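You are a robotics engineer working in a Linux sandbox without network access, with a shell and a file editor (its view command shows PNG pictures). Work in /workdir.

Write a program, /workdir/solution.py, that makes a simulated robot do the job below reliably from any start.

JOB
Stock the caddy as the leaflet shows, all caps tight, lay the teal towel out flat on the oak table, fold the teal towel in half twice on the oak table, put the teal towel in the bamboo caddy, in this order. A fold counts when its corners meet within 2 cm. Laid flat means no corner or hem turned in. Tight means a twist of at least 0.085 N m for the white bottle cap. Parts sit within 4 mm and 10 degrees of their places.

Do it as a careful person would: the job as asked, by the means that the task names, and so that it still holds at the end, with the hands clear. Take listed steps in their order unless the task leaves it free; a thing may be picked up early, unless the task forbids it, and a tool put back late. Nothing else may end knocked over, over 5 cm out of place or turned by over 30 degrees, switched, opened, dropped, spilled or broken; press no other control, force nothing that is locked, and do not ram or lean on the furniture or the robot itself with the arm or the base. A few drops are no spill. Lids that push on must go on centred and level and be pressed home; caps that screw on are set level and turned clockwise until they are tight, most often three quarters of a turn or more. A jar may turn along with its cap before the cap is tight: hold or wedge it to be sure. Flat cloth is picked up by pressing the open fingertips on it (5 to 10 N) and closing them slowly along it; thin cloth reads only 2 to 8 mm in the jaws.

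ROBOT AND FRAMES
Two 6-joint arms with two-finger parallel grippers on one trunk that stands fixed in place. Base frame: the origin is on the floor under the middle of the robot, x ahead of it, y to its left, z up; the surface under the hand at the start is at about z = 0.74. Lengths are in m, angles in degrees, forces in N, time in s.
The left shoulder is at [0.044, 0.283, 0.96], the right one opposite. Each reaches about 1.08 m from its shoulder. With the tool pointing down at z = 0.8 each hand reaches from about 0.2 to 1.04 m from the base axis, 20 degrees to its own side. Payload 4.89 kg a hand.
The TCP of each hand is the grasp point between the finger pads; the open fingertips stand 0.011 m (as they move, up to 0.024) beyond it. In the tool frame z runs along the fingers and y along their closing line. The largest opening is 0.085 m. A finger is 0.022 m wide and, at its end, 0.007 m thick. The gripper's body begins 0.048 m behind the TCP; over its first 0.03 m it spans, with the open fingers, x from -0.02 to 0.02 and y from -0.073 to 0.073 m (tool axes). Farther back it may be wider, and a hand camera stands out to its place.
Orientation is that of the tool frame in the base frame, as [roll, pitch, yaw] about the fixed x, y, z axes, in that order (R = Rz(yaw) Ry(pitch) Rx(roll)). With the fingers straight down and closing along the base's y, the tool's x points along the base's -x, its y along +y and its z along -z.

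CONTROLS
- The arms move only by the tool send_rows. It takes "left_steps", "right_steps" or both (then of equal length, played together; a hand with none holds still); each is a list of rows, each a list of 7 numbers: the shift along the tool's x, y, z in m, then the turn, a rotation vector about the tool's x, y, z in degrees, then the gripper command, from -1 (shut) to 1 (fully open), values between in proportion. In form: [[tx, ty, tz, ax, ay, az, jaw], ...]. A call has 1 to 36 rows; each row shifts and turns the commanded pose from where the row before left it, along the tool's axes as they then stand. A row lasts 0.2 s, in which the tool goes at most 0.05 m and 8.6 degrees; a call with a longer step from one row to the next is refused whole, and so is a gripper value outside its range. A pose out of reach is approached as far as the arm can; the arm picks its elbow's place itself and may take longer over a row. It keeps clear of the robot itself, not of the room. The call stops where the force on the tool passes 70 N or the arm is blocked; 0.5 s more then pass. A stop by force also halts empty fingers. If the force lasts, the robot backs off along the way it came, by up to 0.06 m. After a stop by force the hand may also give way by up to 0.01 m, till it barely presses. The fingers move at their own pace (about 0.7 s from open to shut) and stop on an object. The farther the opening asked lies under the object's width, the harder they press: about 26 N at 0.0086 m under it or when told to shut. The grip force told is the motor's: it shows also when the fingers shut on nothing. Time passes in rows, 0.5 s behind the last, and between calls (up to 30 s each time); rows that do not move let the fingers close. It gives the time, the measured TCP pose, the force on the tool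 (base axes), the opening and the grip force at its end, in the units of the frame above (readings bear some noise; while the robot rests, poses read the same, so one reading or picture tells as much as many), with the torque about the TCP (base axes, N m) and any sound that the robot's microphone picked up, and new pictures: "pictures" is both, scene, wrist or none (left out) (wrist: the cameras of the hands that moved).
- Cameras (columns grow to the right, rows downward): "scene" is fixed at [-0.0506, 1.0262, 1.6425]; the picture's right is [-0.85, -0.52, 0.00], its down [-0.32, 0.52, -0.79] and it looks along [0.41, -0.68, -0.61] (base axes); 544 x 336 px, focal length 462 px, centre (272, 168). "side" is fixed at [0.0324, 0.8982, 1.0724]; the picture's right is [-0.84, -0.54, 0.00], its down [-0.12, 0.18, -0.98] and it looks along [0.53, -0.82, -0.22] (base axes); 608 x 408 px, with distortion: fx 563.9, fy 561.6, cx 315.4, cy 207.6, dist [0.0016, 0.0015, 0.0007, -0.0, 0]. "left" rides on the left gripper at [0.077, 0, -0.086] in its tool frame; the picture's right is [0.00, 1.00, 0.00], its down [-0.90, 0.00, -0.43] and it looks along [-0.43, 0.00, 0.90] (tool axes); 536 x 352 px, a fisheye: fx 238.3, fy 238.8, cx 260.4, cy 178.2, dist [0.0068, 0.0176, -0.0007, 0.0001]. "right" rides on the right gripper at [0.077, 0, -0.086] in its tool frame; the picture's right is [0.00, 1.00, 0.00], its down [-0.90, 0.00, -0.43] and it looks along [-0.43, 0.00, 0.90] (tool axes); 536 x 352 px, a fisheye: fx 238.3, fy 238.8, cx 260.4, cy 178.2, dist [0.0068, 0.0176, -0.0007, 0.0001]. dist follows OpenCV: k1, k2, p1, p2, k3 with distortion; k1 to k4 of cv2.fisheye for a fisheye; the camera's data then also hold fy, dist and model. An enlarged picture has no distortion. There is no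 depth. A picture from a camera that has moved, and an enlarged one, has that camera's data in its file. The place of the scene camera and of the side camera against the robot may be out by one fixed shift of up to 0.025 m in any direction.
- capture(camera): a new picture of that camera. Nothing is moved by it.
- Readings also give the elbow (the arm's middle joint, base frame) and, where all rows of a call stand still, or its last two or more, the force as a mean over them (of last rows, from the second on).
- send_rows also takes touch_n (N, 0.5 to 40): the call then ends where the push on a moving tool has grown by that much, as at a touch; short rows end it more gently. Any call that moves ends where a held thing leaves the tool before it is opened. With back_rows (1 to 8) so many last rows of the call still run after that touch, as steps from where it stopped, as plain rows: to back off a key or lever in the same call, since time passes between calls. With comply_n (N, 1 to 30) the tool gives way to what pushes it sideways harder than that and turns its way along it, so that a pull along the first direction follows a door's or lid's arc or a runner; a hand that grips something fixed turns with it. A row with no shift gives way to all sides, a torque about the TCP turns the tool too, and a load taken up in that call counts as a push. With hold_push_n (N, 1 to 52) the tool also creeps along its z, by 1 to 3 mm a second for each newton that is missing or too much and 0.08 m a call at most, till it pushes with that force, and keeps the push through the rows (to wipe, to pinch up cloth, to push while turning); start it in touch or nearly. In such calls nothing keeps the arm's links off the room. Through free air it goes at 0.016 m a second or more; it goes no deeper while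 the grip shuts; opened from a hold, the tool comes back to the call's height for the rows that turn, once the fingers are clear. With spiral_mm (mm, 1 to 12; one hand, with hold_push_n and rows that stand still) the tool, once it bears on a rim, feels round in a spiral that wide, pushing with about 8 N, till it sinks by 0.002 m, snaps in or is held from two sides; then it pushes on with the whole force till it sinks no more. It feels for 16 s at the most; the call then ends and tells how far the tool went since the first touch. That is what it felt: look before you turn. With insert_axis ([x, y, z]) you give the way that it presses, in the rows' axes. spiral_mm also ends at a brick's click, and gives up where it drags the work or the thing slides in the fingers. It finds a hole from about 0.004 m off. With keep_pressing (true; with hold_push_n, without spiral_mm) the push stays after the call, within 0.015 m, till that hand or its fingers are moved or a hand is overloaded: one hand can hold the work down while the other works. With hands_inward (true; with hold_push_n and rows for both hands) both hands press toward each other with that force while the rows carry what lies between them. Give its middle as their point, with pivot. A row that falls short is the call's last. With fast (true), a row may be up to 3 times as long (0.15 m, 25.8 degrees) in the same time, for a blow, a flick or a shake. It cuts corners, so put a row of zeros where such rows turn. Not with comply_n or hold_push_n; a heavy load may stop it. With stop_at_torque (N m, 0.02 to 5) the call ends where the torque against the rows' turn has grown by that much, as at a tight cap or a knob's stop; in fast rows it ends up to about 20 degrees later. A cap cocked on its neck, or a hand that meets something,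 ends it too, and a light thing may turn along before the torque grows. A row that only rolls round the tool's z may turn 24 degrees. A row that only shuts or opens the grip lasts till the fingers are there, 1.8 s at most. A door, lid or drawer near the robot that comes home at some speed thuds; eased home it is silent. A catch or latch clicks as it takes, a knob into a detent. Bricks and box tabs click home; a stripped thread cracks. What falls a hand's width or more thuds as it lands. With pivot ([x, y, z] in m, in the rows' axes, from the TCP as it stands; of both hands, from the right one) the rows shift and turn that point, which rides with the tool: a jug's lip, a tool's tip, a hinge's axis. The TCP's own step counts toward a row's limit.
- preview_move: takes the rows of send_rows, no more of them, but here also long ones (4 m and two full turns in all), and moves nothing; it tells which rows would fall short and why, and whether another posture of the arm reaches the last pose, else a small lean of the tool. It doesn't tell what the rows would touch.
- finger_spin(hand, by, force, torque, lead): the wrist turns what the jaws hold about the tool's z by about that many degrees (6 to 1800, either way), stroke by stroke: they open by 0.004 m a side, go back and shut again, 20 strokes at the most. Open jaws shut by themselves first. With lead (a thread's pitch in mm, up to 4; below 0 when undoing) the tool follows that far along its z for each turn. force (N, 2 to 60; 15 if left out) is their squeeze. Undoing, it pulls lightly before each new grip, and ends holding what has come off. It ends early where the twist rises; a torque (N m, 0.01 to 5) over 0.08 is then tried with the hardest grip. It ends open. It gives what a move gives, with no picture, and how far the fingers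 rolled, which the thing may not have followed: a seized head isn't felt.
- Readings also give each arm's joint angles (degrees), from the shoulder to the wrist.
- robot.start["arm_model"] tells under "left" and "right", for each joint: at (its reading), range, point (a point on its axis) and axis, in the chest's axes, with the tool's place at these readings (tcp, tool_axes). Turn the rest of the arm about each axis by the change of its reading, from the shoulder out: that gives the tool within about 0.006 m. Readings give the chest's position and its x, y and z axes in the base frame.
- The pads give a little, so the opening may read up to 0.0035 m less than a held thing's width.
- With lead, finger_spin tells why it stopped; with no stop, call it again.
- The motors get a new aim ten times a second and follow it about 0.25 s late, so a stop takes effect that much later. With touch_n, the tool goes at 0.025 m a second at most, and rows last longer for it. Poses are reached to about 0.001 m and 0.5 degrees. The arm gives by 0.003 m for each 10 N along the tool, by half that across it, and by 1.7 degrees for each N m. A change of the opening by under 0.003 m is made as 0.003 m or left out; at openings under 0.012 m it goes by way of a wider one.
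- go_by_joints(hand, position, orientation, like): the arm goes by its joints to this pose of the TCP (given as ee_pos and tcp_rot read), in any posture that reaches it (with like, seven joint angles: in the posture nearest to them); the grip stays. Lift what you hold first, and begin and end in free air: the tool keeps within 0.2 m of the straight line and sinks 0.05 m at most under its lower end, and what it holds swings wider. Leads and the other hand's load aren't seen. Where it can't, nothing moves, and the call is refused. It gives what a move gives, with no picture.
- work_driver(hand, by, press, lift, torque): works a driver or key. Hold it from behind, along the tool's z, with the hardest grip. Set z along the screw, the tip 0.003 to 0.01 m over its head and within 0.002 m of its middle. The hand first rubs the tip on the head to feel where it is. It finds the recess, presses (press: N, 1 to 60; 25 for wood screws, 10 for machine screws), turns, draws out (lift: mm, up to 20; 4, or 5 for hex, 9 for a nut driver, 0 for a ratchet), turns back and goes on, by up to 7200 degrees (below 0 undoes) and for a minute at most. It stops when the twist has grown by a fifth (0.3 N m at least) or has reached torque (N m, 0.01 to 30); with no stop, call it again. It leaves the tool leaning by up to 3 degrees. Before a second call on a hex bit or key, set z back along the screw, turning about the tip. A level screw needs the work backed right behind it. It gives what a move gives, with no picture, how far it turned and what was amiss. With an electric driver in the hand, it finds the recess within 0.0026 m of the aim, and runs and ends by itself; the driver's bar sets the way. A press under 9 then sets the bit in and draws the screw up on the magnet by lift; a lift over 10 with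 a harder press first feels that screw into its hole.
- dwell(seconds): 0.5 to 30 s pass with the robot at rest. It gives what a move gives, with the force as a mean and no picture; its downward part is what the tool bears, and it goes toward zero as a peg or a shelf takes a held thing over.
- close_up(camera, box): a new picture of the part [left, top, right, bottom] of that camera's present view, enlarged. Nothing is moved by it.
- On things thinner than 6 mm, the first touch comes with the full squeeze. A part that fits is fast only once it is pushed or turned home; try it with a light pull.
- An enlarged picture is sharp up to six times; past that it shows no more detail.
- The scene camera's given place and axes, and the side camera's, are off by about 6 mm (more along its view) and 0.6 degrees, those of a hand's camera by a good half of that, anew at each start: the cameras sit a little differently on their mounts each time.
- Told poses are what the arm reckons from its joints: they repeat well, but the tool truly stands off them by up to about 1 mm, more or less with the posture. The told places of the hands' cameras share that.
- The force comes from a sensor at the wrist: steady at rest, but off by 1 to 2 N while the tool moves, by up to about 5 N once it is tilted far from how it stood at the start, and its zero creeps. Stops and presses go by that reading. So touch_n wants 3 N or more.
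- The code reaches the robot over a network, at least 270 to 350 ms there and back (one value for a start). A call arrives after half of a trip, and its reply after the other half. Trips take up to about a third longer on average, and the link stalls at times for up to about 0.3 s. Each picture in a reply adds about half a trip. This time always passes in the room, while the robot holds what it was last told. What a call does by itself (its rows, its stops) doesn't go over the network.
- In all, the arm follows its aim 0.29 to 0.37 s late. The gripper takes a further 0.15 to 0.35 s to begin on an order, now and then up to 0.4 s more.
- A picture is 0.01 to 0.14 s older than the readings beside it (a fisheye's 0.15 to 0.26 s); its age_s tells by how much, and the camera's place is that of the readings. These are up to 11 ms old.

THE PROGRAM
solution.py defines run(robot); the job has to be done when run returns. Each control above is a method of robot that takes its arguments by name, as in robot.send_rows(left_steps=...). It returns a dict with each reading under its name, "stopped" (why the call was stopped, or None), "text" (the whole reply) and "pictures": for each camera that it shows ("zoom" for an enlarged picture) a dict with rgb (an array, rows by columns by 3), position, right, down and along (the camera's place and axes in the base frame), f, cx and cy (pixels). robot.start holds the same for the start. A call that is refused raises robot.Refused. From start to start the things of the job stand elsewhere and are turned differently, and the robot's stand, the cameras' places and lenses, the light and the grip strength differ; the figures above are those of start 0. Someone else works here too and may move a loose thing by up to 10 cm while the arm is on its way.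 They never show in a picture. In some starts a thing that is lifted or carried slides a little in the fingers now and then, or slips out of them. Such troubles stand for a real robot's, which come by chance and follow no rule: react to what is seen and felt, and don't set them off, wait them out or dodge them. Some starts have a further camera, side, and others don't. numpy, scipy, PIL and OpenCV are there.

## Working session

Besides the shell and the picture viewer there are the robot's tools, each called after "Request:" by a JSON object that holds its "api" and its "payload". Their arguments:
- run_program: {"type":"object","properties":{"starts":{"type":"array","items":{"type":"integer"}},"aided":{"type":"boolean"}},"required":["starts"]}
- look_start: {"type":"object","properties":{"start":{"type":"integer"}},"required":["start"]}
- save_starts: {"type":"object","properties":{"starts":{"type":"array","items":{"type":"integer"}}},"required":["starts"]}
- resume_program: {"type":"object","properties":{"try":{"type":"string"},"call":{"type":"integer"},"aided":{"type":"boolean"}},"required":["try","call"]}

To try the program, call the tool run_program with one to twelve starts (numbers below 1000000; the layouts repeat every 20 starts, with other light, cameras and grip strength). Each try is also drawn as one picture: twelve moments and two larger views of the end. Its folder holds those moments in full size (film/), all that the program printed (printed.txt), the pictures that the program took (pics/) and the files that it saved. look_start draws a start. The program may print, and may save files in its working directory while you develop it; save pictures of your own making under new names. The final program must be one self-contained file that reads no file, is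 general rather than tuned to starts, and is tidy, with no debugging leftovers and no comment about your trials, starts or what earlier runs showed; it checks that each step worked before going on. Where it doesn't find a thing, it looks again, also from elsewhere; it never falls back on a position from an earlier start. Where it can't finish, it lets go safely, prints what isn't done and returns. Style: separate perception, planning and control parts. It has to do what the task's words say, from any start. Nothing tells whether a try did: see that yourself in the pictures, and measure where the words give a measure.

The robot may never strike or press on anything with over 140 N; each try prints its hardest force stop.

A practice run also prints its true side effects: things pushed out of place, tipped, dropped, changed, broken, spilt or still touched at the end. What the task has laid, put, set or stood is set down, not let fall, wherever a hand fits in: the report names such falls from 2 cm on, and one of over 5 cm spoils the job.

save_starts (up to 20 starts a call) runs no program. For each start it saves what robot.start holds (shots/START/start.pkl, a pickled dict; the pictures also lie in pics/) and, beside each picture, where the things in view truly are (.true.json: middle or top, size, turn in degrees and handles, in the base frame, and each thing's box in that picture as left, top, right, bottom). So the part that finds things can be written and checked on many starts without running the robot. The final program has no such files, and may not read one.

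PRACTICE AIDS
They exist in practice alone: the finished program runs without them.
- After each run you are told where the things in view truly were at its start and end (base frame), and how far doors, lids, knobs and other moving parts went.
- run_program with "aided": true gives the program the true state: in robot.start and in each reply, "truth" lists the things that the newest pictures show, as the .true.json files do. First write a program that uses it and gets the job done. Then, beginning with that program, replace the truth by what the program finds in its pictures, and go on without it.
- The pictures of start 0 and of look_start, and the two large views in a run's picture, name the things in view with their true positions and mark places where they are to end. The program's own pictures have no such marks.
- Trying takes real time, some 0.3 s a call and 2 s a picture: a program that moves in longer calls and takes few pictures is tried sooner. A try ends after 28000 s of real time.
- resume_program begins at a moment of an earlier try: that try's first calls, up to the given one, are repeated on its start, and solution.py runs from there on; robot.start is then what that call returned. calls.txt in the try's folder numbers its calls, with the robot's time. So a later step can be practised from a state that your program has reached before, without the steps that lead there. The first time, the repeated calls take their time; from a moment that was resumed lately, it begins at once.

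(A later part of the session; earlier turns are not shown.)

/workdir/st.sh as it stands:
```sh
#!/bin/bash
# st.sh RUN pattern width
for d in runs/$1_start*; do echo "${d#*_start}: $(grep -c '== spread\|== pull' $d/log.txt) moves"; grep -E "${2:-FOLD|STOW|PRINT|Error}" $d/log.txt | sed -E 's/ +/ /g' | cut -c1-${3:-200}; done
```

```bash
cd /workdir && cat dev/xb.py dev/exp.py xv.sh zs.py; cat src/f_plan.py src/d_table.py
```

```text
np.set_printoptions(precision=0, suppress=True, linewidth=200)
class X(TowelHandler):
    def __init__(s, robot):
        s.rig = Rig(robot); s.ims = []; s.robot = robot
    def true(s, hand='right', keep=True):
        rep = s.robot.capture(camera=hand); s.rig.state.update(rep)
        for t in rep['truth']:
            if t['name'] == 'bamboo caddy' and 'top' not in t: s.caddy = Caddy(np.array(t['centre'][:2]), t['yaw'] + 90)
        if keep: s.add(rep['pictures'][hand]['rgb'])
        s.pic = rep['pictures'][hand]
        t = [t for t in rep['truth'] if t['name'] == 'teal towel']
        if t: s.c = np.array(t[0]['own_corners']); s.open = t[0]['lies_open']
        return s.c
    def add(s, rgb):
        k = min(400 / rgb.shape[1], 280 / rgb.shape[0]); im = cv2.resize(rgb, None, fx=k, fy=k, interpolation=cv2.INTER_AREA)
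        s.ims.append(np.pad(im, ((0, 280 - im.shape[0]), (0, 400 - im.shape[1]), (0, 0))))
        ims = s.ims + [s.ims[0] * 0] * (-len(s.ims) % 4)
        cv2.imwrite('x.png', np.vstack([np.hstack(ims[k:k + 4]) for k in range(0, len(ims), 4)])[..., ::-1])
    def over(s, xy, z=0.24, half=0.17):
        s.rig.travel({"right": (vec(xy - vec(0.03, 0), TABLE_Z + z), downward()), "left": (vec(0.45, max(xy[1] + 0.42, 0.1), 1.08), downward(-45))}, opening=0.085, settle=1)
        c = s.true(keep=False); v = View(s.pic, s.rig.position('right'), s.rig.axes('right'), 0.085, Mount(s.pic, s.rig.position('right')))
        s.outline = Outline(v, xy, 0.25, TABLE_Z + 0.01); s.b = s.outline.box(vec(0, 1))
        p = v.project(at_height(s.b, TABLE_Z + 0.015)); lo = np.maximum(p.min(0) - 12, 0); hi = np.minimum(p.max(0) + 12, (535, 351))
        s.add(s.robot.close_up(camera='right', box=[int(x) for x in (*lo, *hi)])['pictures']['zoom']['rgb'])
        return c
    def sq(s):
        c = s.true(keep=False); o = np.argsort(c[:, 0]); n, f = o[:2], o[2:]
        s.NL, s.NR = n[np.argsort(-c[n, 1])]; s.FL, s.FR = f[np.argsort(-c[f, 1])]
        return c[:, :2]
    def rep1(s, tag='F1'):
        c = s.c * 1000; print(tag, 'near-far L', c[s.NL] - c[s.FL], 'R', c[s.NR] - c[s.FR], 'box', dist(s.b, np.roll(s.b, -1, 0)) * 1000)
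    def rep2(s, tag='F2'):
        c = s.c * 1000; c = c[np.argsort(c[:, 2])]
        print(tag, 'spread %.0f' % max(dist(a[:2], b[:2]) for a in c for b in c), (c[1:] - c[0]).round().astype(int).tolist(), np.argsort(s.c[:, 2]), 'box', dist(s.b, np.roll(s.b, -1, 0)) * 1000)
    def g1(x, OPEN=0.04, PHI=0, OFF=0.0075):
        rig = x.rig; c = x.sq()
        L, R = (c[x.NL] + c[x.FL]) / 2, (c[x.NR] + c[x.FR]) / 2; j = unit(L - R); f = -left_of(j); yaw = bearing(f)
        P = {'left': Pinch(L - 0.022 * j - OFF * f, yaw - 90 + PHI), 'right': Pinch(R + 0.022 * j - OFF * f, yaw + 90 + PHI)}
        x.pinch(P, OPEN); span = dist(L, R) - 0.044; m = (L + R) / 2
        def go(W, **k):
            p = [hem_poses(m + a * f, z, span, yaw) for a, z in W]; rig.move({h: [q[h] for q in p] for h in SIDES}, **k)
        go([(0, 0.03), (0, 0.10), (-0.03, 0.15), (-0.10, 0.15)], step=0.02, settle=2); c = x.true(keep=False); print('hang', ((c[[x.NL, x.FL, x.NR, x.FR]] - vec(m - 0.1 * f, 0.74)) * 1000).round().astype(int).tolist())
        go([(-0.08, 0.135), (-0.04, 0.12), (0.0, 0.095), (0.035, 0.055), (0.055, 0.02)], step=0.015)
        x.let_go(SIDES); x.over(m); x.rep1()
    def g2(x, OPEN=0.05, PUSH=10, OFF=0.005, sign=1, lean=0, across=0):
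        rig = x.rig; b = x.b; way = sign * unit(b[0] + b[1] - b[2] - b[3]); m = b.mean(0); ax = downward(bearing(sign * way) - 90)
        rig.travel({'left': PARKED['left']})
        x.pinch({'right': Pinch(m - OFF * way + across * left_of(sign * way), yaw_of(ax))}, OPEN, PUSH); print('w', rig.width('right'))
        def go(W, **k): rig.move({'right': [fingertips_at(m + a * way, z, leaned(way, lean * l) @ ax) for a, z, l in W]}, **k)
        go([(0, 0.03, 0), (0, 0.10, 0), (-0.03, 0.15, 0), (-0.10, 0.15, 0)], step=0.02, settle=2); c = x.true(); print('hang', ((c - vec(m - 0.1 * way, 0.74)) * 1000).round().astype(int).tolist())
        go([(-0.08, 0.135, 0), (-0.04, 0.12, .2), (0.0, 0.095, .5), (0.035, 0.06, .8), (0.055, 0.03, 1)], step=0.015); x.true()
        x.let_go(['right'], 0.04); x.over(m, 0.2); x.rep2()
def run(robot):
    x = X(robot); x.g1(PHI=12); x.g2()
#!/bin/bash
# stack x.png of the last N runs
cd /workdir; python3 - $(ls -d runs/* | tail -${1:-1}) <<'P'
import sys,cv2,numpy as np
cv2.imwrite('v/m.png',np.vstack([cv2.imread(d+'/x.png') for d in sys.argv[1:]]))
P
date
import glob,cv2,sys,numpy as np
run=sys.argv[1]; H=int(sys.argv[3]) if len(sys.argv)>3 else 250
rows=[]
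for s in sys.argv[2].split(','):
    r=[]
    for f in sorted(glob.glob(f'runs/{run}_start{s}/z*.png'),key=lambda f:int(f.split('_')[-1][:-4]))[-3:]:
        im=cv2.imread(f); k=min(H/im.shape[0],1.3*H/im.shape[1]); im=cv2.resize(im,None,fx=k,fy=k,interpolation=cv2.INTER_AREA); im=np.pad(im,((0,H-im.shape[0]),(0,0),(0,0)))
        r.append(cv2.putText(im,s+' '+f.split('/z')[-1][:-4],(4,16),0,0.5,(0,255,255),1))
    rows.append(np.hstack(r))
w=max(r.shape[1] for r in rows); rows=[np.pad(r,((0,0),(0,w-r.shape[1]),(0,0))) for r in rows]+[np.zeros((H,w,3),np.uint8)]*(len(rows)%2)
cv2.imwrite('v/m.png',np.vstack([np.hstack(rows[k:k+2]) for k in range(0,len(rows),2)]))
# ======================================================================================
# Planning: the parts
# ======================================================================================

SHOULDERS = {"left": np.array([0.06, 0.42]), "right": np.array([0.06, -0.42])}
TRAVEL_Z = TABLE_Z + 0.17   # the empty hand clears everything on and in the caddy


@dataclass
class Scene:
    """What is known of the table. `feet` holds the parts that are not in the hand."""
    caddy: Caddy
    table: TableMap = None
    towel: np.ndarray = None
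    feet: dict = field(default_factory=dict)

    def others(self, *parts):
        return [(part, foot) for part, foot in self.feet.items() if part not in parts]

    def clearance(self, points, skip=()):
        """The least gap between the points and the things, all but the parts in `skip`."""
        xy, z = points[..., :2], points[..., 2]
        grid = self.table.grid
        over_clutter = (z - grid.read(self.table.heights, xy)) / 3
        gaps = [np.hypot(self.caddy.gap(xy), np.maximum(z - CADDY_TOP_Z, 0)),
                np.maximum(grid.read(self.table.thing_gap, xy), over_clutter)]
        for part, foot in self.others(*skip):
            aside = dist(xy, foot[:2]) - part.radius
            gaps.append(np.hypot(np.maximum(aside, 0), np.maximum(z - foot[2] - part.height, 0)))
        return np.min(gaps)


def hand_points(opening):
    """Points on the outside of the fingers, the gripper's body and the camera, in the tool's frame."""
    half, tip = opening / 2, tip_length(opening)
    knuckle = max(0.062, half + 0.031)
    sections = [(0.011, half + 0.008, tip), (0.011, half + 0.012, tip - 0.02), (0.013, half + 0.018, tip - 0.04),
                (0.02, knuckle, -0.048), (0.02, knuckle, -0.078), (0.02, 0.03, -0.05), (0.04, 0.04, -0.09),
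                (0.05, 0.05, -0.2)]
    points = [(sx * x, sy * y, z) for x, y, z in sections for sx in (-1, 0, 1) for sy in (-1, 1)]
    points += [(x, y, -0.068) for x in (0.05, 0.075, 0.10) for y in (-0.025, 0, 0.025)]
    return np.array(points)


def approach_opening(part):
    return min(part.grip_width + 0.024, 0.084)


def grasp_pose(part, foot, yaw, pitch):
    """The tool's pose whose pads meet the part where an upright hand's would."""
    axes = downward(yaw, pitch)
    pad = tip_length(part.grip_width) - 0.008
    lift = part.grip_height - pad + 0.008 * np.sin(np.radians(pitch))
    return foot + vec(0, 0, lift) - pad * axes[:, 2], axes


def grasp_options(scene, part, foot, pitch):
    """Yaws at which to take the part with this pitch, the roomiest and handiest first."""
    points = hand_points(approach_opening(part))
    handy = bearing(foot[:2] - SHOULDERS["left"]) if pitch else 0.0
    options = []
    for yaw in np.arange(-120, 121, 7.5):
        position, axes = grasp_pose(part, foot, yaw, pitch)
        room = scene.clearance(position + points @ axes.T, skip=(part,))
        if room > 0.002 and abs(wrap(yaw - handy)) <= (60 if pitch else 120):
            options.append((min(room, 0.022) - 0.006 * abs(wrap(yaw - handy)) / 90, yaw))
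    return [yaw for _, yaw in sorted(options, reverse=True)]


def placing_yaw(scene, hold, foot, skip=()):
    """The yaw at which the hand has the most room to set the held part down there and let go."""
    points = hand_points(hold.part.grip_width + 0.014)

    def merit(yaw):
        position, axes = hold.pose_for(foot, yaw)
        return min(scene.clearance(position + points @ axes.T, skip), 0.022) - 0.002 * abs(yaw) / 90

    yaws = wrap(scene.caddy.yaw + np.arange(0, 360, 90.0))
    return max(yaws[np.abs(yaws) < 125], key=merit)


def carrying_height(scene, hold, start, start_yaw, goal, goal_yaw):
    """The least height of its foot at which the held part and the hand pass over everything on their way."""
    hand = hand_points(hold.part.grip_width)
    rim = at_height(hold.part.radius * heading(np.arange(0, 360, 30)), 0)
    points = []
    for share in np.linspace(0, 1, 30):
        foot = at_height(start + share * (goal - start), 0)
        position, axes = hold.pose_for(foot, start_yaw + share * (goal_yaw - start_yaw))
        points += [position + hand @ axes.T, foot + rim]
    for height in np.arange(max(start[2], goal[2]) + 0.015, TABLE_Z + 0.135, 0.005):
        if scene.clearance(np.vstack(points) + vec(0, 0, height)) >= 0.0145:
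            return height
    return TABLE_Z + 0.135


def spare_place(scene, part, near):
    """A free place on the table, well within the left hand's reach, to set the part down for a new grip."""
    grid = scene.table.grid
    room = np.min([scene.table.thing_gap, scene.table.edge_gap, scene.caddy.gap(grid.xy)]
                  + [dist(grid.xy, foot[:2]) - other.radius for other, foot in scene.others(part)], axis=0)
    reach = dist(grid.xy, SHOULDERS["left"])
    merit = np.minimum(room - part.radius, 0.05) - 0.05 * dist(grid.xy, near[:2])
    merit[(reach < 0.33) | (reach > 0.7) | (grid.xy[..., 1] < -0.12)] = -1
    return at_height(grid.xy.reshape(-1, 2)[merit.argmax()], TABLE_Z)


# ======================================================================================
# Perception: the free table
# ======================================================================================

def towel_coloured(view, rgb):
    green, blue = np.moveaxis(view.tint(rgb), -1, 0)
    return (green > 0.14) & (blue < 0.04 + 0.05 * green) & (blue > -0.3) & (rgb.max(-1) > 20)


def largest_region(mask):
    labels, count = ndimage.label(mask)
    return labels == 1 + np.argmax(np.bincount(labels.ravel(), minlength=2)[1:]) if count else mask


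class TableMap:
    """Where the table top is, and where other things stand on it. Wood and the towel count as free."""

    def __init__(self, views, ignore):
        self.grid = grid = Grid((0.05, -0.95), (1.15, 0.90), 0.005)
        points = at_height(grid.xy, TABLE_Z)
        bare, soft, count = np.zeros((3,) + grid.shape)
        for view in views:
            rgb, seen = view.sample(points), view.sees(points)
            tint = view.tint(rgb)
            depth = tint @ OAK_TINT / (OAK_TINT @ OAK_TINT)
            wood = seen & (depth > 0.55) & (depth < 1.4) & (np.abs(cross2(tint, unit(OAK_TINT))) < 0.08)
            if wood.any():
                bare += wood & (rgb[..., 1] > 0.45 * np.median(rgb[wood, 1]))
            soft += seen & towel_coloured(view, rgb)
            count += seen
        free = (bare > 0.34 * count) | ndimage.binary_dilation(soft > 0.5 * count, iterations=2)
        for part, foot in ignore:
            free |= dist(grid.xy, foot[:2]) < part.radius + 0.3 * part.height + 0.01
        free = largest_region(ndimage.binary_opening(ndimage.median_filter(free, 3), iterations=2))
        hull = cv2.convexHull(np.argwhere(free)[:, ::-1].astype(np.int32))
        top = cv2.fillConvexPoly(np.zeros(grid.shape, np.uint8), hull, 1) > 0
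        self.edge_gap = ndimage.distance_transform_edt(top) * grid.cell - 0.012
        behind = grid.xy[..., 0] > grid.xy[top, 0].mean()
        taken = ndimage.binary_opening((top | behind) & ~free, iterations=2)
        self.thing_gap = ndimage.distance_transform_edt(~taken) * grid.cell
        # Heights are unknown: a thing is taken to rise as steeply as a standing leaflet.
        inside = ndimage.distance_transform_edt(taken, sampling=(1, 3)) * grid.cell
        self.heights = TABLE_Z + taken * np.minimum(0.015 + 2.8 * inside, 0.27)
```

```bash
cd /workdir && ./st.sh 034 'FOLD|STOW|PRINT|Setback:' 170; ls runs/034_start30; cat runs/034_start30/*.txt | tail -5 | cut -c1-300
```

```text
20: 2 moves
 FOLD twist 0
 FOLD1 top-bottom L [1. 5. 6.] R [-10. 2. 9.] box [145. 299. 151. 296.] area 0.489
 FOLD2 spread 17 rel(across,along,z) [[1, 5, 6], [8, 11, 9], [14, -6, 21]] z0 0.743 box [154. 157. 144. 140.] area 0.243
 STOW spread 23 rel(across,along,z) [[-2, 1, 6], [6, 5, 10], [6, -18, 22]] z0 0.753 box [150. 134. 144. 140.] area 0.221 mid [-0. 19.]
22: 3 moves
 FOLD twist 0
 FOLD1 top-bottom L [5. 7. 5.] R [-9. 10. 4.] box [143. 302. 150. 296.] area 0.488
<run_path>.Setback: the fingers took only one layer
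23: 3 moves
 FOLD twist 0
 FOLD1 top-bottom L [ 6. -1. 5.] R [7. 1. 6.] box [145. 299. 145. 295.] area 0.477
 FOLD2 spread 20 rel(across,along,z) [[6, -1, 5], [17, 0, 12], [5, -16, 16]] z0 0.743 box [161. 148. 147. 146.] area 0.247
 STOW spread 18 rel(across,along,z) [[-3, 13, 1], [5, 13, 8], [-4, -3, 24]] z0 0.753 box [153. 134. 159. 138.] area 0.231 mid [ 7. 15.]
26: 3 moves
 FOLD twist 0
 FOLD1 top-bottom L [-10. -10. 9.] R [ 4. -8. 7.] box [151. 303. 143. 296.] area 0.490
<run_path>.Setback: the fingers took only one layer
28: 2 moves
 FOLD twist 5
 FOLD1 top-bottom L [-8. 2. 4.] R [-9. 1. 5.] box [150. 300. 152. 293.] area 0.497
<run_path>.Setback: the fingers took only one layer
31: 2 moves
 FOLD twist 0
 FOLD1 top-bottom L [-9. -1. 8.] R [-6. -2. 6.] box [150. 298. 149. 295.] area 0.495
 FOLD2 spread 17 rel(across,along,z) [[-9, 0, 8], [-4, 2, 12], [-2, -15, 18]] z0 0.743 box [150. 150. 144. 143.] area 0.238
 STOW spread 23 rel(across,along,z) [[-5, 5, 9], [-2, -1, 13], [0, -17, 18]] z0 0.753 box [143. 143. 147. 143.] area 0.230 mid [-3. 13.]
32: 2 moves
 FOLD twist 0
 FOLD1 top-bottom L [-17. -2. 7.] R [-14. -2. 1.] box [150. 298. 151. 296.] area 0.498
 FOLD2 spread 18 rel(across,along,z) [[-17, -3, 8], [-10, 1, 12], [-4, -16, 18]] z0 0.743 box [158. 151. 152. 141.] area 0.249
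<run_path>.Setback: a pose was out of reach
33: 2 moves
 FOLD twist 0
 FOLD1 top-bottom L [-9. 1. 7.] R [-11. -1. 3.] box [151. 299. 150. 295.] area 0.494
 FOLD2 spread 18 rel(across,along,z) [[-10, 0, 8], [-3, 1, 13], [0, -15, 19]] z0 0.743 box [161. 150. 144. 141.] area 0.244
 STOW spread 41 rel(across,along,z) [[-9, 40, 0], [-5, 36, 6], [-6, 22, 29]] z0 0.753 box [159. 131. 149. 132.] area 0.222 mid [ 8. 26.]
34: 1 moves
 FOLD twist 5
 FOLD1 top-bottom L [-10. 3. 3.] R [-6. 3. 5.] box [152. 299. 151. 294.] area 0.498
<run_path>.Setback: the fingers took only one layer
35: 2 moves
 FOLD twist 5
 FOLD1 top-bottom L [-15. 3. 9.] R [-9. 1. 4.] box [152. 300. 150. 296.] area 0.499
 FOLD2 spread 21 rel(across,along,z) [[-15, 3, 10], [-4, 5, 13], [-2, -12, 18]] z0 0.743 box [161. 151. 151. 143.] area 0.251
 STOW spread 18 rel(across,along,z) [[-16, 5, 6], [-10, 5, 12], [-8, -11, 18]] z0 0.753 box [156. 146. 154. 138.] area 0.240 mid [ 5. 23.]
36: 2 moves
 FOLD twist 0
 FOLD1 top-bottom L [-7. -1. 11.] R [-5. -1. 5.] box [150. 300. 151. 294.] area 0.496
 FOLD2 spread 17 rel(across,along,z) [[-7, -1, 9], [0, 1, 13], [-1, -16, 19]] z0 0.743 box [151. 150. 143. 141.] area 0.236
 STOW spread 23 rel(across,along,z) [[-7, 6, 8], [-9, -1, 13], [-10, -17, 18]] z0 0.753 box [141. 145. 151. 140.] area 0.229 mid [ 0. 13.]
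39: 2 moves
 FOLD twist 5
 FOLD1 top-bottom L [-10. 4. 9.] R [-10. 1. 4.] box [151. 300. 150. 295.] area 0.498
 FOLD2 spread 59 rel(across,along,z) [[-10, 4, 9], [0, 0, 14], [-26, -53, 14]] z0 0.743 box [151. 171. 149. 150.] area 0.261
 STOW spread 49 rel(across,along,z) [[-11, 33, 4], [1, 28, 13], [-17, -15, 39]] z0 0.753 box [150. 143. 148. 148.] area 0.239 mid [ 1. 10.]ls: cannot access 'runs/034_start30': No such file or directory
cat: 'runs/034_start30/*.txt': No such file or directory
```

```bash
cd /workdir && ls runs | tail -14; for s in 20 22 23 26; do echo "--- $s"; d=$(ls -d runs/034_start$s*); awk '/== fold_first/{p=1} p{print} /FOLD1/{exit}' $d/log.txt | sed -E 's/ +/ /g; s/STOP:stopped.*/TOUCH/' | grep -v OUTLINE | cut -c1-210 | sed -n 3,11p; done
```

```text
032_start31
033_start31
034_start20
034_start22
034_start23
034_start26
034_start28
034_start31
034_start32
034_start33
034_start34
034_start35
034_start36
034_start39
--- 20
54 t139 l [ 0.4822 -0.0388 0.7664] y-93 F[-0.5, 0.9, 2.3] T0.0 w0.04 g0.1 touch_n=4 TOUCH
55 t142 r [ 0.4649 -0.286 0.7666] y86 F[0.2, 0.9, 2.1] T-0.01 w0.0409 g0.1 touch_n=4 TOUCH
56 t148 l [ 0.4831 -0.0392 0.7674] y-93 F[1.5, 0.4, 8.7] T0.04 w0.0048 g20.5 r [ 0.4661 -0.2862 0.7681] y86 F[1.3, 1.8, 7.8] T0.01 w0.0067 g10.2 hold_push_n=8 
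57 t151 r [ 0.4661 -0.2861 0.7701] y86 F[0.7, 1.0, -0.9] T0.0 w0.0199 g0.1 
58 t154 r [ 0.4658 -0.286 0.7701] y86 F[0.4, 1.0, -0.9] T-0.03 w0.0039 g31.6 
59 t157 l [ 0.3954 -0.0306 0.9108] y-90 F[0.4, -0.4, -0.8] T-0.03 w0.0045 g19.5 r [ 0.3947 -0.2784 0.908 ] y90 F[1.8, 0.3, -1.2] T-0.08 w0.0039 g31.5 
60 t158 l [ 0.3956 -0.0314 0.9144] y-90 F[0.2, -0.2, -0.8] T-0.05 w0.0045 g19.8 r [ 0.3953 -0.2797 0.9143] y90 F[0.4, 0.8, -1.5] T-0.07 w0.0039 g32.0 
61 t163 l [ 0.5504 -0.0307 0.7841] y-90 F[-0.2, 0.3, -0.2] T0.01 w0.0045 g19.4 r [ 0.55 -0.2785 0.7838] y90 F[0.9, 0.9, 0.1] T-0.06 w0.0039 g31.9 
62 t164 l [ 0.5507 -0.0308 0.7843] y-90 F[-0.2, 0.7, -0.4] T0.03 w0.0305 g0.0 r [ 0.55 -0.2786 0.7838] y90 F[1.0, 0.7, 0.1] T0.0 w0.03 g0.0 
--- 22
70 t187 l [ 0.5269 -0.0427 0.7672] y-90 F[-0.5, 0.1, 3.1] T0.0 w0.0403 g0.3 touch_n=4 TOUCH
71 t190 r [ 0.5291 -0.2971 0.7664] y90 F[-0.3, 0.2, 2.4] T0.01 w0.0403 g0.1 touch_n=4 TOUCH
72 t196 l [ 0.5272 -0.0433 0.7689] y-90 F[0.0, -2.0, 8.3] T0.03 w0.0068 g7.9 r [ 0.5301 -0.2967 0.7679] y90 F[1.1, 0.1, 7.9] T-0.04 w0.0043 g26.0 hold_push_n=8 
73 t199 l [ 0.5269 -0.0436 0.7696] y-90 F[0.0, 0.3, 1.3] T0.01 w0.02 g0.0 
74 t201 l [ 0.5267 -0.0437 0.7701] y-90 F[0.2, -0.8, 1.4] T0.01 w0.0043 g25.7 
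75 t204 l [ 0.4267 -0.0434 0.9093] y-90 F[0.4, -1.2, 0.2] T0.0 w0.0043 g25.6 r [ 0.4238 -0.2969 0.9108] y90 F[0.1, 0.8, -0.7] T-0.04 w0.004 g25.5 
76 t206 l [ 0.4244 -0.043 0.9145] y-90 F[0.3, -0.6, -0.2] T0.0 w0.0043 g25.9 r [ 0.4247 -0.2969 0.9138] y90 F[0.2, 1.3, -0.2] T-0.04 w0.004 g25.6 
77 t210 l [ 0.5809 -0.0427 0.7831] y-90 F[-0.1, -1.7, 0.6] T-0.01 w0.0043 g25.7 r [ 0.5809 -0.2967 0.7848] y90 F[0.3, 1.6, 0.1] T-0.01 w0.004 g26.0 
78 t212 l [ 0.5809 -0.0428 0.7831] y-90 F[0.0, -0.2, 0.4] T0.01 w0.0304 g0.0 r [ 0.5811 -0.2966 0.7849] y90 F[0.4, 0.1, -0.2] T0.0 w0.0301 g0.0 
--- 23
68 t182 l [0.5709 0.0125 0.7668] y-90 F[-0.1, 0.2, 2.6] T-0.01 w0.0403 g0.2 touch_n=4 TOUCH
69 t185 r [ 0.5719 -0.2398 0.7668] y90 F[-0.4, -0.3, 2.5] T-0.01 w0.04 g0.1 touch_n=4 TOUCH
70 t188 l [0.5706 0.0119 0.7685] y-90 F[-0.8, 0.0, 7.4] T-0.01 w0.004 g39.1 r [ 0.5723 -0.2393 0.7681] y90 F[1.1, -0.1, 9.0] T-0.01 w0.004 g39.0 hold_push_n=8 
71 t192 l [0.4696 0.0113 0.9108] y-90 F[0.6, -1.2, 0.3] T-0.02 w0.004 g39.2 r [ 0.4698 -0.2429 0.9105] y90 F[0.3, 1.0, -0.5] T0.0 w0.004 g38.9 
72 t197 l [0.6254 0.0112 0.7838] y-90 F[0.1, -1.0, 1.4] T0.0 w0.004 g38.9 r [ 0.626 -0.2417 0.7847] y90 F[-0.3, 0.7, -0.1] T0.01 w0.004 g38.4 
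73 t199 l [0.6253 0.0111 0.7838] y-90 F[-0.2, -0.3, 0.7] T0.0 w0.0301 g0.2 r [ 0.6259 -0.2418 0.7846] y90 F[0.0, -0.2, 0.1] T0.01 w0.0301 g0.1 
74 t200 l [0.6255 0.0111 0.8537] y-90 F[0.2, -0.1, 0.3] T-0.02 w0.0301 g0.1 r [ 0.6248 -0.2418 0.8548] y90 F[0.2, -0.4, -0.3] T-0.02 w0.0301 g0.0 
75 t202 l [0.6255 0.0119 0.9098] y-90 F[-0.1, 0.0, 0.1] T0.0 w0.0301 g0.1 r [ 0.6254 -0.2416 0.9091] y90 F[-0.1, -0.2, -0.5] T-0.02 w0.0301 g0.0 
76 t207 l [0.4505 0.3044 1.0802] y-45 F[0.6, -0.5, 0.1] T-0.02 w0.0851 g0.0 r [ 0.5401 -0.1143 1.0208] y0 F[0.0, -0.4, 0.0] T-0.01 w0.0851 g0.0 
--- 26
70 t175 l [0.499 0. 0.7669] y-88 F[-0.1, 1.2, 3.0] T-0.01 w0.04 g0.1 touch_n=4 TOUCH
71 t178 r [ 0.5072 -0.2509 0.767 ] y92 F[0.1, -0.5, 2.4] T0.0 w0.04 g0.3 touch_n=4 TOUCH
72 t184 l [ 0.4998 -0.0004 0.7677] y-88 F[1.2, 0.3, 8.2] T0.02 w0.0043 g23.2 r [ 0.5085 -0.2511 0.7683] y92 F[2.6, -1.4, 7.2] T-0.01 w0.0065 g5.8 hold_push_n=8 
73 t186 r [ 0.5084 -0.251 0.7695] y92 F[0.1, -0.1, -0.1] T-0.01 w0.02 g0.0 
74 t189 r [ 0.5082 -0.2509 0.7694] y92 F[0.6, 0.3, 0.5] T-0.01 w0.0043 g22.8 
75 t193 l [0.3939 0.0057 0.9105] y-90 F[0.8, -1.1, -0.7] T0.02 w0.0043 g23.2 r [ 0.3949 -0.2468 0.9103] y90 F[0.8, 0.2, -0.7] T0.02 w0.0043 g23.3 
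76 t197 l [0.5514 0.0057 0.7844] y-90 F[-0.1, 0.2, 0.2] T0.05 w0.0043 g23.0 r [ 0.5506 -0.2452 0.7836] y90 F[0.6, 0.1, 0.4] T0.05 w0.0043 g22.9 
77 t199 l [0.5512 0.0056 0.7844] y-90 F[0.1, 0.2, 0.4] T0.01 w0.0305 g0.1 r [ 0.5505 -0.2453 0.7837] y90 F[0.4, -0.3, 0.1] T0.01 w0.0305 g0.0 
78 t200 l [0.5509 0.0062 0.855 ] y-90 F[0.1, -0.2, -0.2] T-0.01 w0.0305 g0.0 r [ 0.5505 -0.2457 0.8538] y90 F[1.0, 0.4, -0.8] T-0.01 w0.0305 g0.0 
```

```bash
cd /workdir && for d in runs/034_start*; do echo "${d#*_start}: $(awk '/== fold_second/{p=1} p&&/hold_push/{print; getline; print; exit}' $d/log.txt | sed -E 's/ +/ /g; s/STOP:stopped.*/TOUCH/' | cut -c1-120 | tr '\n' '|')"; done
```

```text
20: 71 t185 r [ 0.4915 -0.2693 0.7707] y-2 F[2.3, -0.6, 9.2] T-0.04 w0.0087 g29.7 hold_push_n=9 |72 t188 r [ 0.4916 -0.1892 0.8588] y-1 F[0.8, 0.7, -0.5] T-0.04 w0.0076 g26.3 |
22: 87 t232 r [ 0.5237 -0.2825 0.7699] y-1 F[0.3, 0.2, 10.1] T0.01 w0.0049 g25.5 hold_push_n=9 |Traceback (most recent call last):|
23: 82 t221 r [ 0.5719 -0.2321 0.7707] y-2 F[0.1, 1.8, 10.2] T0.02 w0.0088 g38.8 hold_push_n=9 |83 t224 r [ 0.5742 -0.1526 0.8586] y-2 F[-1.2, -0.4, 0.9] T0.07 w0.0076 g35.7 |
26: 86 t222 r [ 0.4967 -0.2391 0.7704] y1 F[0.7, 1.0, 9.4] T0.02 w0.0065 g11.8 hold_push_n=9 |87 t226 r [ 0.4965 -0.2386 0.7732] y1 F[0.3, -0.4, 1.5] T0.0 w0.02 g0.0 |
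28: 70 t175 r [ 0.5211 -0.3348 0.7701] y-1 F[0.3, -0.8, 8.4] T0.0 w0.0055 g13.3 hold_push_n=9 |71 t178 r [ 0.5208 -0.3347 0.7724] y-1 F[-0.2, 0.6, 1.5] T-0.01 w0.0196 g0.1 |
31: 67 t174 r [ 0.5721 -0.3337 0.7707] y-1 F[0.5, -0.2, 9.6] T0.01 w0.0084 g22.4 hold_push_n=9 |68 t177 r [ 0.5728 -0.2532 0.8587] y-1 F[-0.1, 0.8, 0.1] T-0.06 w0.0077 g20.1 |
32: 69 t180 r [ 0.4944 -0.3062 0.7701] y-0 F[0.8, 0.6, 9.3] T0.05 w0.0086 g37.8 hold_push_n=9 |70 t183 r [ 0.4932 -0.2265 0.8589] y0 F[0.4, 0.5, 0.1] T-0.04 w0.0079 g33.4 |
33: 71 t177 r [ 0.5205 -0.2344 0.7707] y-0 F[-1.2, -0.7, 8.6] T0.05 w0.009 g30.0 hold_push_n=9 |72 t180 r [ 0.5204 -0.1552 0.8592] y-1 F[-0.6, -0.3, -0.7] T0.05 w0.008 g27.5 |
34: 56 t145 r [ 0.4961 -0.4719 0.7705] y-0 F[0.4, -0.5, 8.7] T-0.01 w0.0044 g41.7 hold_push_n=9 |Traceback (most recent call last):|
35: 72 t181 r [ 0.4986 -0.3461 0.7703] y0 F[-0.4, -1.7, 9.0] T-0.01 w0.0067 g12.2 hold_push_n=9 |73 t184 r [ 0.4986 -0.3463 0.7719] y0 F[-0.4, 0.2, 2.2] T0.0 w0.0199 g0.0 |
36: 66 t171 r [ 0.4923 -0.3134 0.7705] y0 F[0.4, -0.8, 8.9] T0.03 w0.0093 g28.7 hold_push_n=9 |67 t174 r [ 0.4912 -0.2341 0.8596] y0 F[-0.7, 0.4, 0.2] T0.03 w0.0081 g26.1 |
39: 72 t176 r [ 0.4949 -0.371 0.7706] y-0 F[1.9, 0.3, 8.3] T0.04 w0.0063 g27.6 hold_push_n=9 |73 t179 r [ 0.4953 -0.2915 0.8595] y-0 F[0.1, -0.9, -0.7] T-0.02 w0.0057 g25.2 |
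```

```bash
cd /workdir && grep -h "PRINT\|left the\|leaves" runs/03[014]_start*/log.txt | cut -c1-150 | sort | uniq -c; tail -22 runs/034_start32/log.txt | head -8 | sed -E 's/ +/ /g' | cut -c1-250; cat src/b_see.py | sed -n 1,210p
```

```text
      1 PRINT setback: stopped in row 35 (left hand): the force on the tool passed its limit at 75 N (the readings are from after the stop); the commanded pos
      2 PRINT setback: the towel is not in the fingers
 ~~~~^^^^^^^^^^^^^^^
 File "solution.py", line 1766, in run
 T.stow(T.fold_second(T.fold_first(T.flatten())))
 ~~~~~~^^^^^^^^^^^^^^^^^^^^^^^^^^^^^^^^^^^^^^^^^^
 File "solution.py", line 1798, in g
 r=f(*a,**k)
 File "solution.py", line 1798, in g
 r=f(*a,**k)
# ======================================================================================
# Perception: pictures
# ======================================================================================

OAK_TINT = np.array([-0.22, -0.33])   # log(G/R), log(B/G) of the table top in neutral light


def ramp(value, zero, one):
    return np.clip((value - zero) / (one - zero), 0.0, 1.0)


def picture_axes(picture):
    axes = np.array([picture["right"], picture["down"], picture["along"]], float).T
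    return Rotation.from_matrix(axes).as_matrix()


class Mount:
    """Where a hand's camera sits: as told, and its error (shift, turn), both in the camera's axes."""

    def __init__(self, picture, tool_pos):
        self.lever = (np.asarray(picture["position"], float) - tool_pos) @ picture_axes(picture)
        self.error = np.zeros(6)


class View:
    """A hand camera's picture, placed by the tool's pose and the camera's mount."""

    def __init__(self, picture, tool_pos, tool_rot, opening, mount, cast=None):
        self.picture, self.mount, self.told_axes = picture, mount, picture_axes(picture)
        self.tool_pos, self.tool_rot, self.opening = tool_pos, tool_rot, opening
        self.fisheye = picture.get("model") == "fisheye"
        rgb = picture["rgb"].astype(np.float32)
        self.rgb = cv2.GaussianBlur(rgb, (0, 0), 0.6 if self.fisheye else 1.2)
        self.cast = self._colour_cast() if cast is None else cast

    def _colour_cast(self):
        log = np.log(self.rgb[::4, ::4].reshape(-1, 3) + 4)
        tint = np.diff(log[log[:, 1] > 4.0], axis=1) - OAK_TINT
        cast = np.zeros(2)
        for window in (0.16, 0.10, 0.07):
            wood = tint[np.linalg.norm(tint - cast, axis=1) < window]
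            if len(wood) > 200:
                cast = np.median(wood, axis=0)
        return cast

    @property
    def position(self):
        return self.tool_pos + self.told_axes @ (self.mount.lever + self.mount.error[:3])

    def with_tool_at(self, position, axes):
        """This picture as if taken from another pose; what the hand holds looks the same from there."""
        view = copy.copy(self)
        view.told_axes = axes @ self.tool_rot.T @ self.told_axes
        view.tool_pos, view.tool_rot = position, axes
        return view

    def project(self, points):
        axes = self.told_axes @ Rotation.from_rotvec(self.mount.error[3:]).as_matrix()
        x, y, z = np.moveaxis((points - self.position) @ axes, -1, 0)
        lens = self.picture
        if self.fisheye:
            r = np.hypot(x, y) + 1e-12
            angle = np.arctan2(r, z)
            scale = angle * np.polyval([*lens["dist"][::-1], 1.0], angle ** 2) / r
        else:
            scale = 1 / np.maximum(z, 1e-6)
        return np.stack([lens["f"] * x * scale + lens["cx"] - 0.5,
                         lens.get("fy", lens["f"]) * y * scale + lens["cy"] - 0.5], -1)

    def pixel_size(self, points):
        """The length that the finest detail of the picture spans at these points."""
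        return dist(points, self.position) / self.picture["f"] * (1.0 if self.fisheye else 2.0)

    def sees(self, points):
        """Whether the points are in the picture and not behind the hand's own fingers."""
        pixel = self.project(points)
        size = np.array(self.rgb.shape[1::-1])
        seen = np.all((pixel > 3) & (pixel < size - 4), axis=-1)
        if self.fisheye:
            seen &= dist(pixel, size / 2) < 0.47 * size[0]
        eye = (self.position - self.tool_pos) @ self.tool_rot
        ray = (points - self.position) @ self.tool_rot
        for side in (0.012, -0.012):
            share = (side - eye[0]) / np.minimum(ray[..., 0], -1e-9)
            outward = np.abs(eye[1] + share * ray[..., 1]) - self.opening / 2
            back = tip_length(self.opening) + 0.003 - (eye[2] + share * ray[..., 2])
            finger = (outward > -0.003) & (back > 0) & (outward < 0.014 + 1.2 * back)
            seen &= ~((share < 1) & (finger | (back > 0.07)))
        return seen

    def sample(self, points):
        pixel = self.project(points).astype(np.float32)
        flat = pixel.reshape(-1, 2)
        flat = np.pad(flat, ((0, -len(flat) % 1024), (0, 0))).reshape(-1, 1024, 2)
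        rgb = cv2.remap(self.rgb, flat, None, cv2.INTER_LINEAR, borderMode=cv2.BORDER_REPLICATE)
        return rgb.reshape(-1, 3)[:pixel.size // 2].reshape(pixel.shape[:-1] + (3,))

    def tint(self, rgb):
        return np.diff(np.log(rgb + 4), axis=-1) - self.cast

    def contrast(self, points, normals):
        """The colour steps against the normals at points (places, trials, 3), as shares of each place's brightness."""
        step = normals * self.pixel_size(points)[..., None]
        inner, outer = self.sample(points - step), self.sample(points + step)
        return (inner - outer) / (0.5 * (inner + outer).mean((1, 2), keepdims=True) + 20)


# ======================================================================================
# Perception: the caddy, and the cameras' mounts
# ======================================================================================

def robust_fit(misfit, values, scale, pull):
    """Least squares that discounts errors beyond `scale`; `pull` draws each value toward zero."""
    for _ in range(4):
        error = misfit(values)
        slopes = np.stack([(misfit(values + step) - error) * 100 for step in np.eye(len(values)) / 100], -1)
        weighted = slopes.T / (1 + (error / scale) ** 2)
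        stiffness = weighted @ slopes + np.diag(pull + 1e-6)
        values = values - np.linalg.solve(stiffness, weighted @ error + pull * values)
    return values


def caddy_edges(spacing):
    """Points on the borders of the caddy's top face, and the directions in which that face ends."""
    points, normals = [], []
    for (middle, half), sense in [(CADDY_BODY, 1), (TRAY, -1)] + [(p, -1) for p in POCKETS.values()]:
        for side in np.array([(1, 0), (0, 1), (-1, 0), (0, -1)], float):
            span = abs(left_of(side) @ half) - 0.004
            for along in np.linspace(-span, span, max(3, int(2 * span / spacing))):
                points.append(middle + side * half + along * left_of(side))
                normals.append(sense * side)
    return np.array(points), np.array(normals)


def search_caddy(views, grid):
    """The caddy's rough pose: where the brightness steps at its height match its edges best."""
    slope, count = np.zeros(grid.shape + (2,)), np.zeros(grid.shape)
    points = at_height(grid.xy, CADDY_TOP_Z)
    for view in views:
        rgb = view.sample(points)
        tint = view.tint(rgb) - OAK_TINT
        wooden = ndimage.binary_erosion((tint[..., 1] < 0.12) & (np.abs(tint[..., 0]) < 0.25), iterations=2)
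        shade = np.log(rgb.mean(-1) + 10)
        steps = np.stack([ndimage.gaussian_filter(shade, 1.2, order=o) for o in ((1, 0), (0, 1))], -1)
        seen = view.sees(points)
        slope += np.clip(steps, -0.06, 0.06) * (seen & wooden)[..., None]
        count += seen
    slope = (slope / np.maximum(count, 1)[..., None]).astype(np.float32)
    edge_points, edge_normals = caddy_edges(0.004)
    reach = int(0.185 / grid.cell)
    best_score, best = -1.0, None
    for yaw in np.arange(-180, 180, 3.0):
        axes = Caddy(np.zeros(2), yaw).axes
        cells = np.rint(edge_points @ axes / grid.cell).astype(int) + reach
        kernel = np.zeros((2 * reach + 1, 2 * reach + 1, 2), np.float32)
        np.add.at(kernel, tuple(cells.T), -edge_normals @ axes)
        score = sum(cv2.filter2D(slope[..., k], -1, kernel[..., k], borderType=cv2.BORDER_CONSTANT)
                    for k in (0, 1))
        if score.max() > best_score:
            best_score, best = score.max(), Caddy(grid.xy.reshape(-1, 2)[score.argmax()], yaw)
    return best


def measure_caddy_edges(view, caddy, window, standing):
    """Edges found near those of the model: model points, pixels, picture normals and weights."""
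    local, outward = caddy_edges(0.004)
    points = at_height(caddy.place(local), CADDY_TOP_Z)
    normals = at_height(outward @ caddy.axes, 0)
    seen = view.sees(points - window * normals) & view.sees(points + window * normals)
    for part, foot in standing:
        seen &= ~hidden_by(part, foot, view.position, points, margin=0.004)
    shifts = np.linspace(-window, window, 41)
    line = points[:, None] + shifts[:, None] * normals[:, None]
    step = view.contrast(line, normals[:, None]).mean(-1)
    peak = step.argmax(1)
    strength = step.max(1)
    good = seen & (peak > 0) & (peak < len(shifts) - 1) & (strength > 0.04)
    crest = np.maximum(step - 0.8 * strength[:, None], 0) * (np.abs(np.arange(41) - peak[:, None]) <= 6)
    found = points + normals * (crest @ shifts / (crest.sum(1) + 1e-9))[:, None]
    pixels = view.project(found)
    across = left_of(unit(view.project(found + 0.001 * np.cross(normals, (0, 0, 1))) - pixels))
    return local[good], pixels[good], across[good], ramp(strength[good], 0.0, 0.2), seen.sum()


def fit_caddy(views, caddy, standing=(), calibrate=False, windows=(0.006, 0.003, 0.002)):
    """Refines the caddy's pose and, if asked, the camera's mount. Also gives the share of edges that fit."""
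    mount = views[0].mount
    prior = np.array([0.004, 0.004, 0.006, 0.007, 0.007, 0.007])

    def apply(values):
        if calibrate:
            mount.error = values[3:] * prior
        return Caddy(values[:2] / 100, values[2])

    def misfit(values):
        trial = apply(values)
        errors = [weight * np.sum((view.project(at_height(trial.place(local), CADDY_TOP_Z)) - pixels) * across, -1)
                  for view, (local, pixels, across, weight, _) in zip(views, edges)]
        return np.concatenate(errors)

    values = vec(caddy.middle * 100, caddy.yaw, mount.error / prior if calibrate else [])
    for window in windows:
        edges = [measure_caddy_edges(view, apply(values), window, standing) for view in views]
        if sum(len(found[0]) for found in edges) < 20:
            return caddy, 0.0
        values = robust_fit(misfit, values, scale=0.4, pull=vec(0, 0, 0, np.full(len(values) - 3, 1.0)))
    share = np.sum(np.abs(misfit(values)) < 0.6) / sum(found[-1] for found in edges)
    return apply(values), share
```

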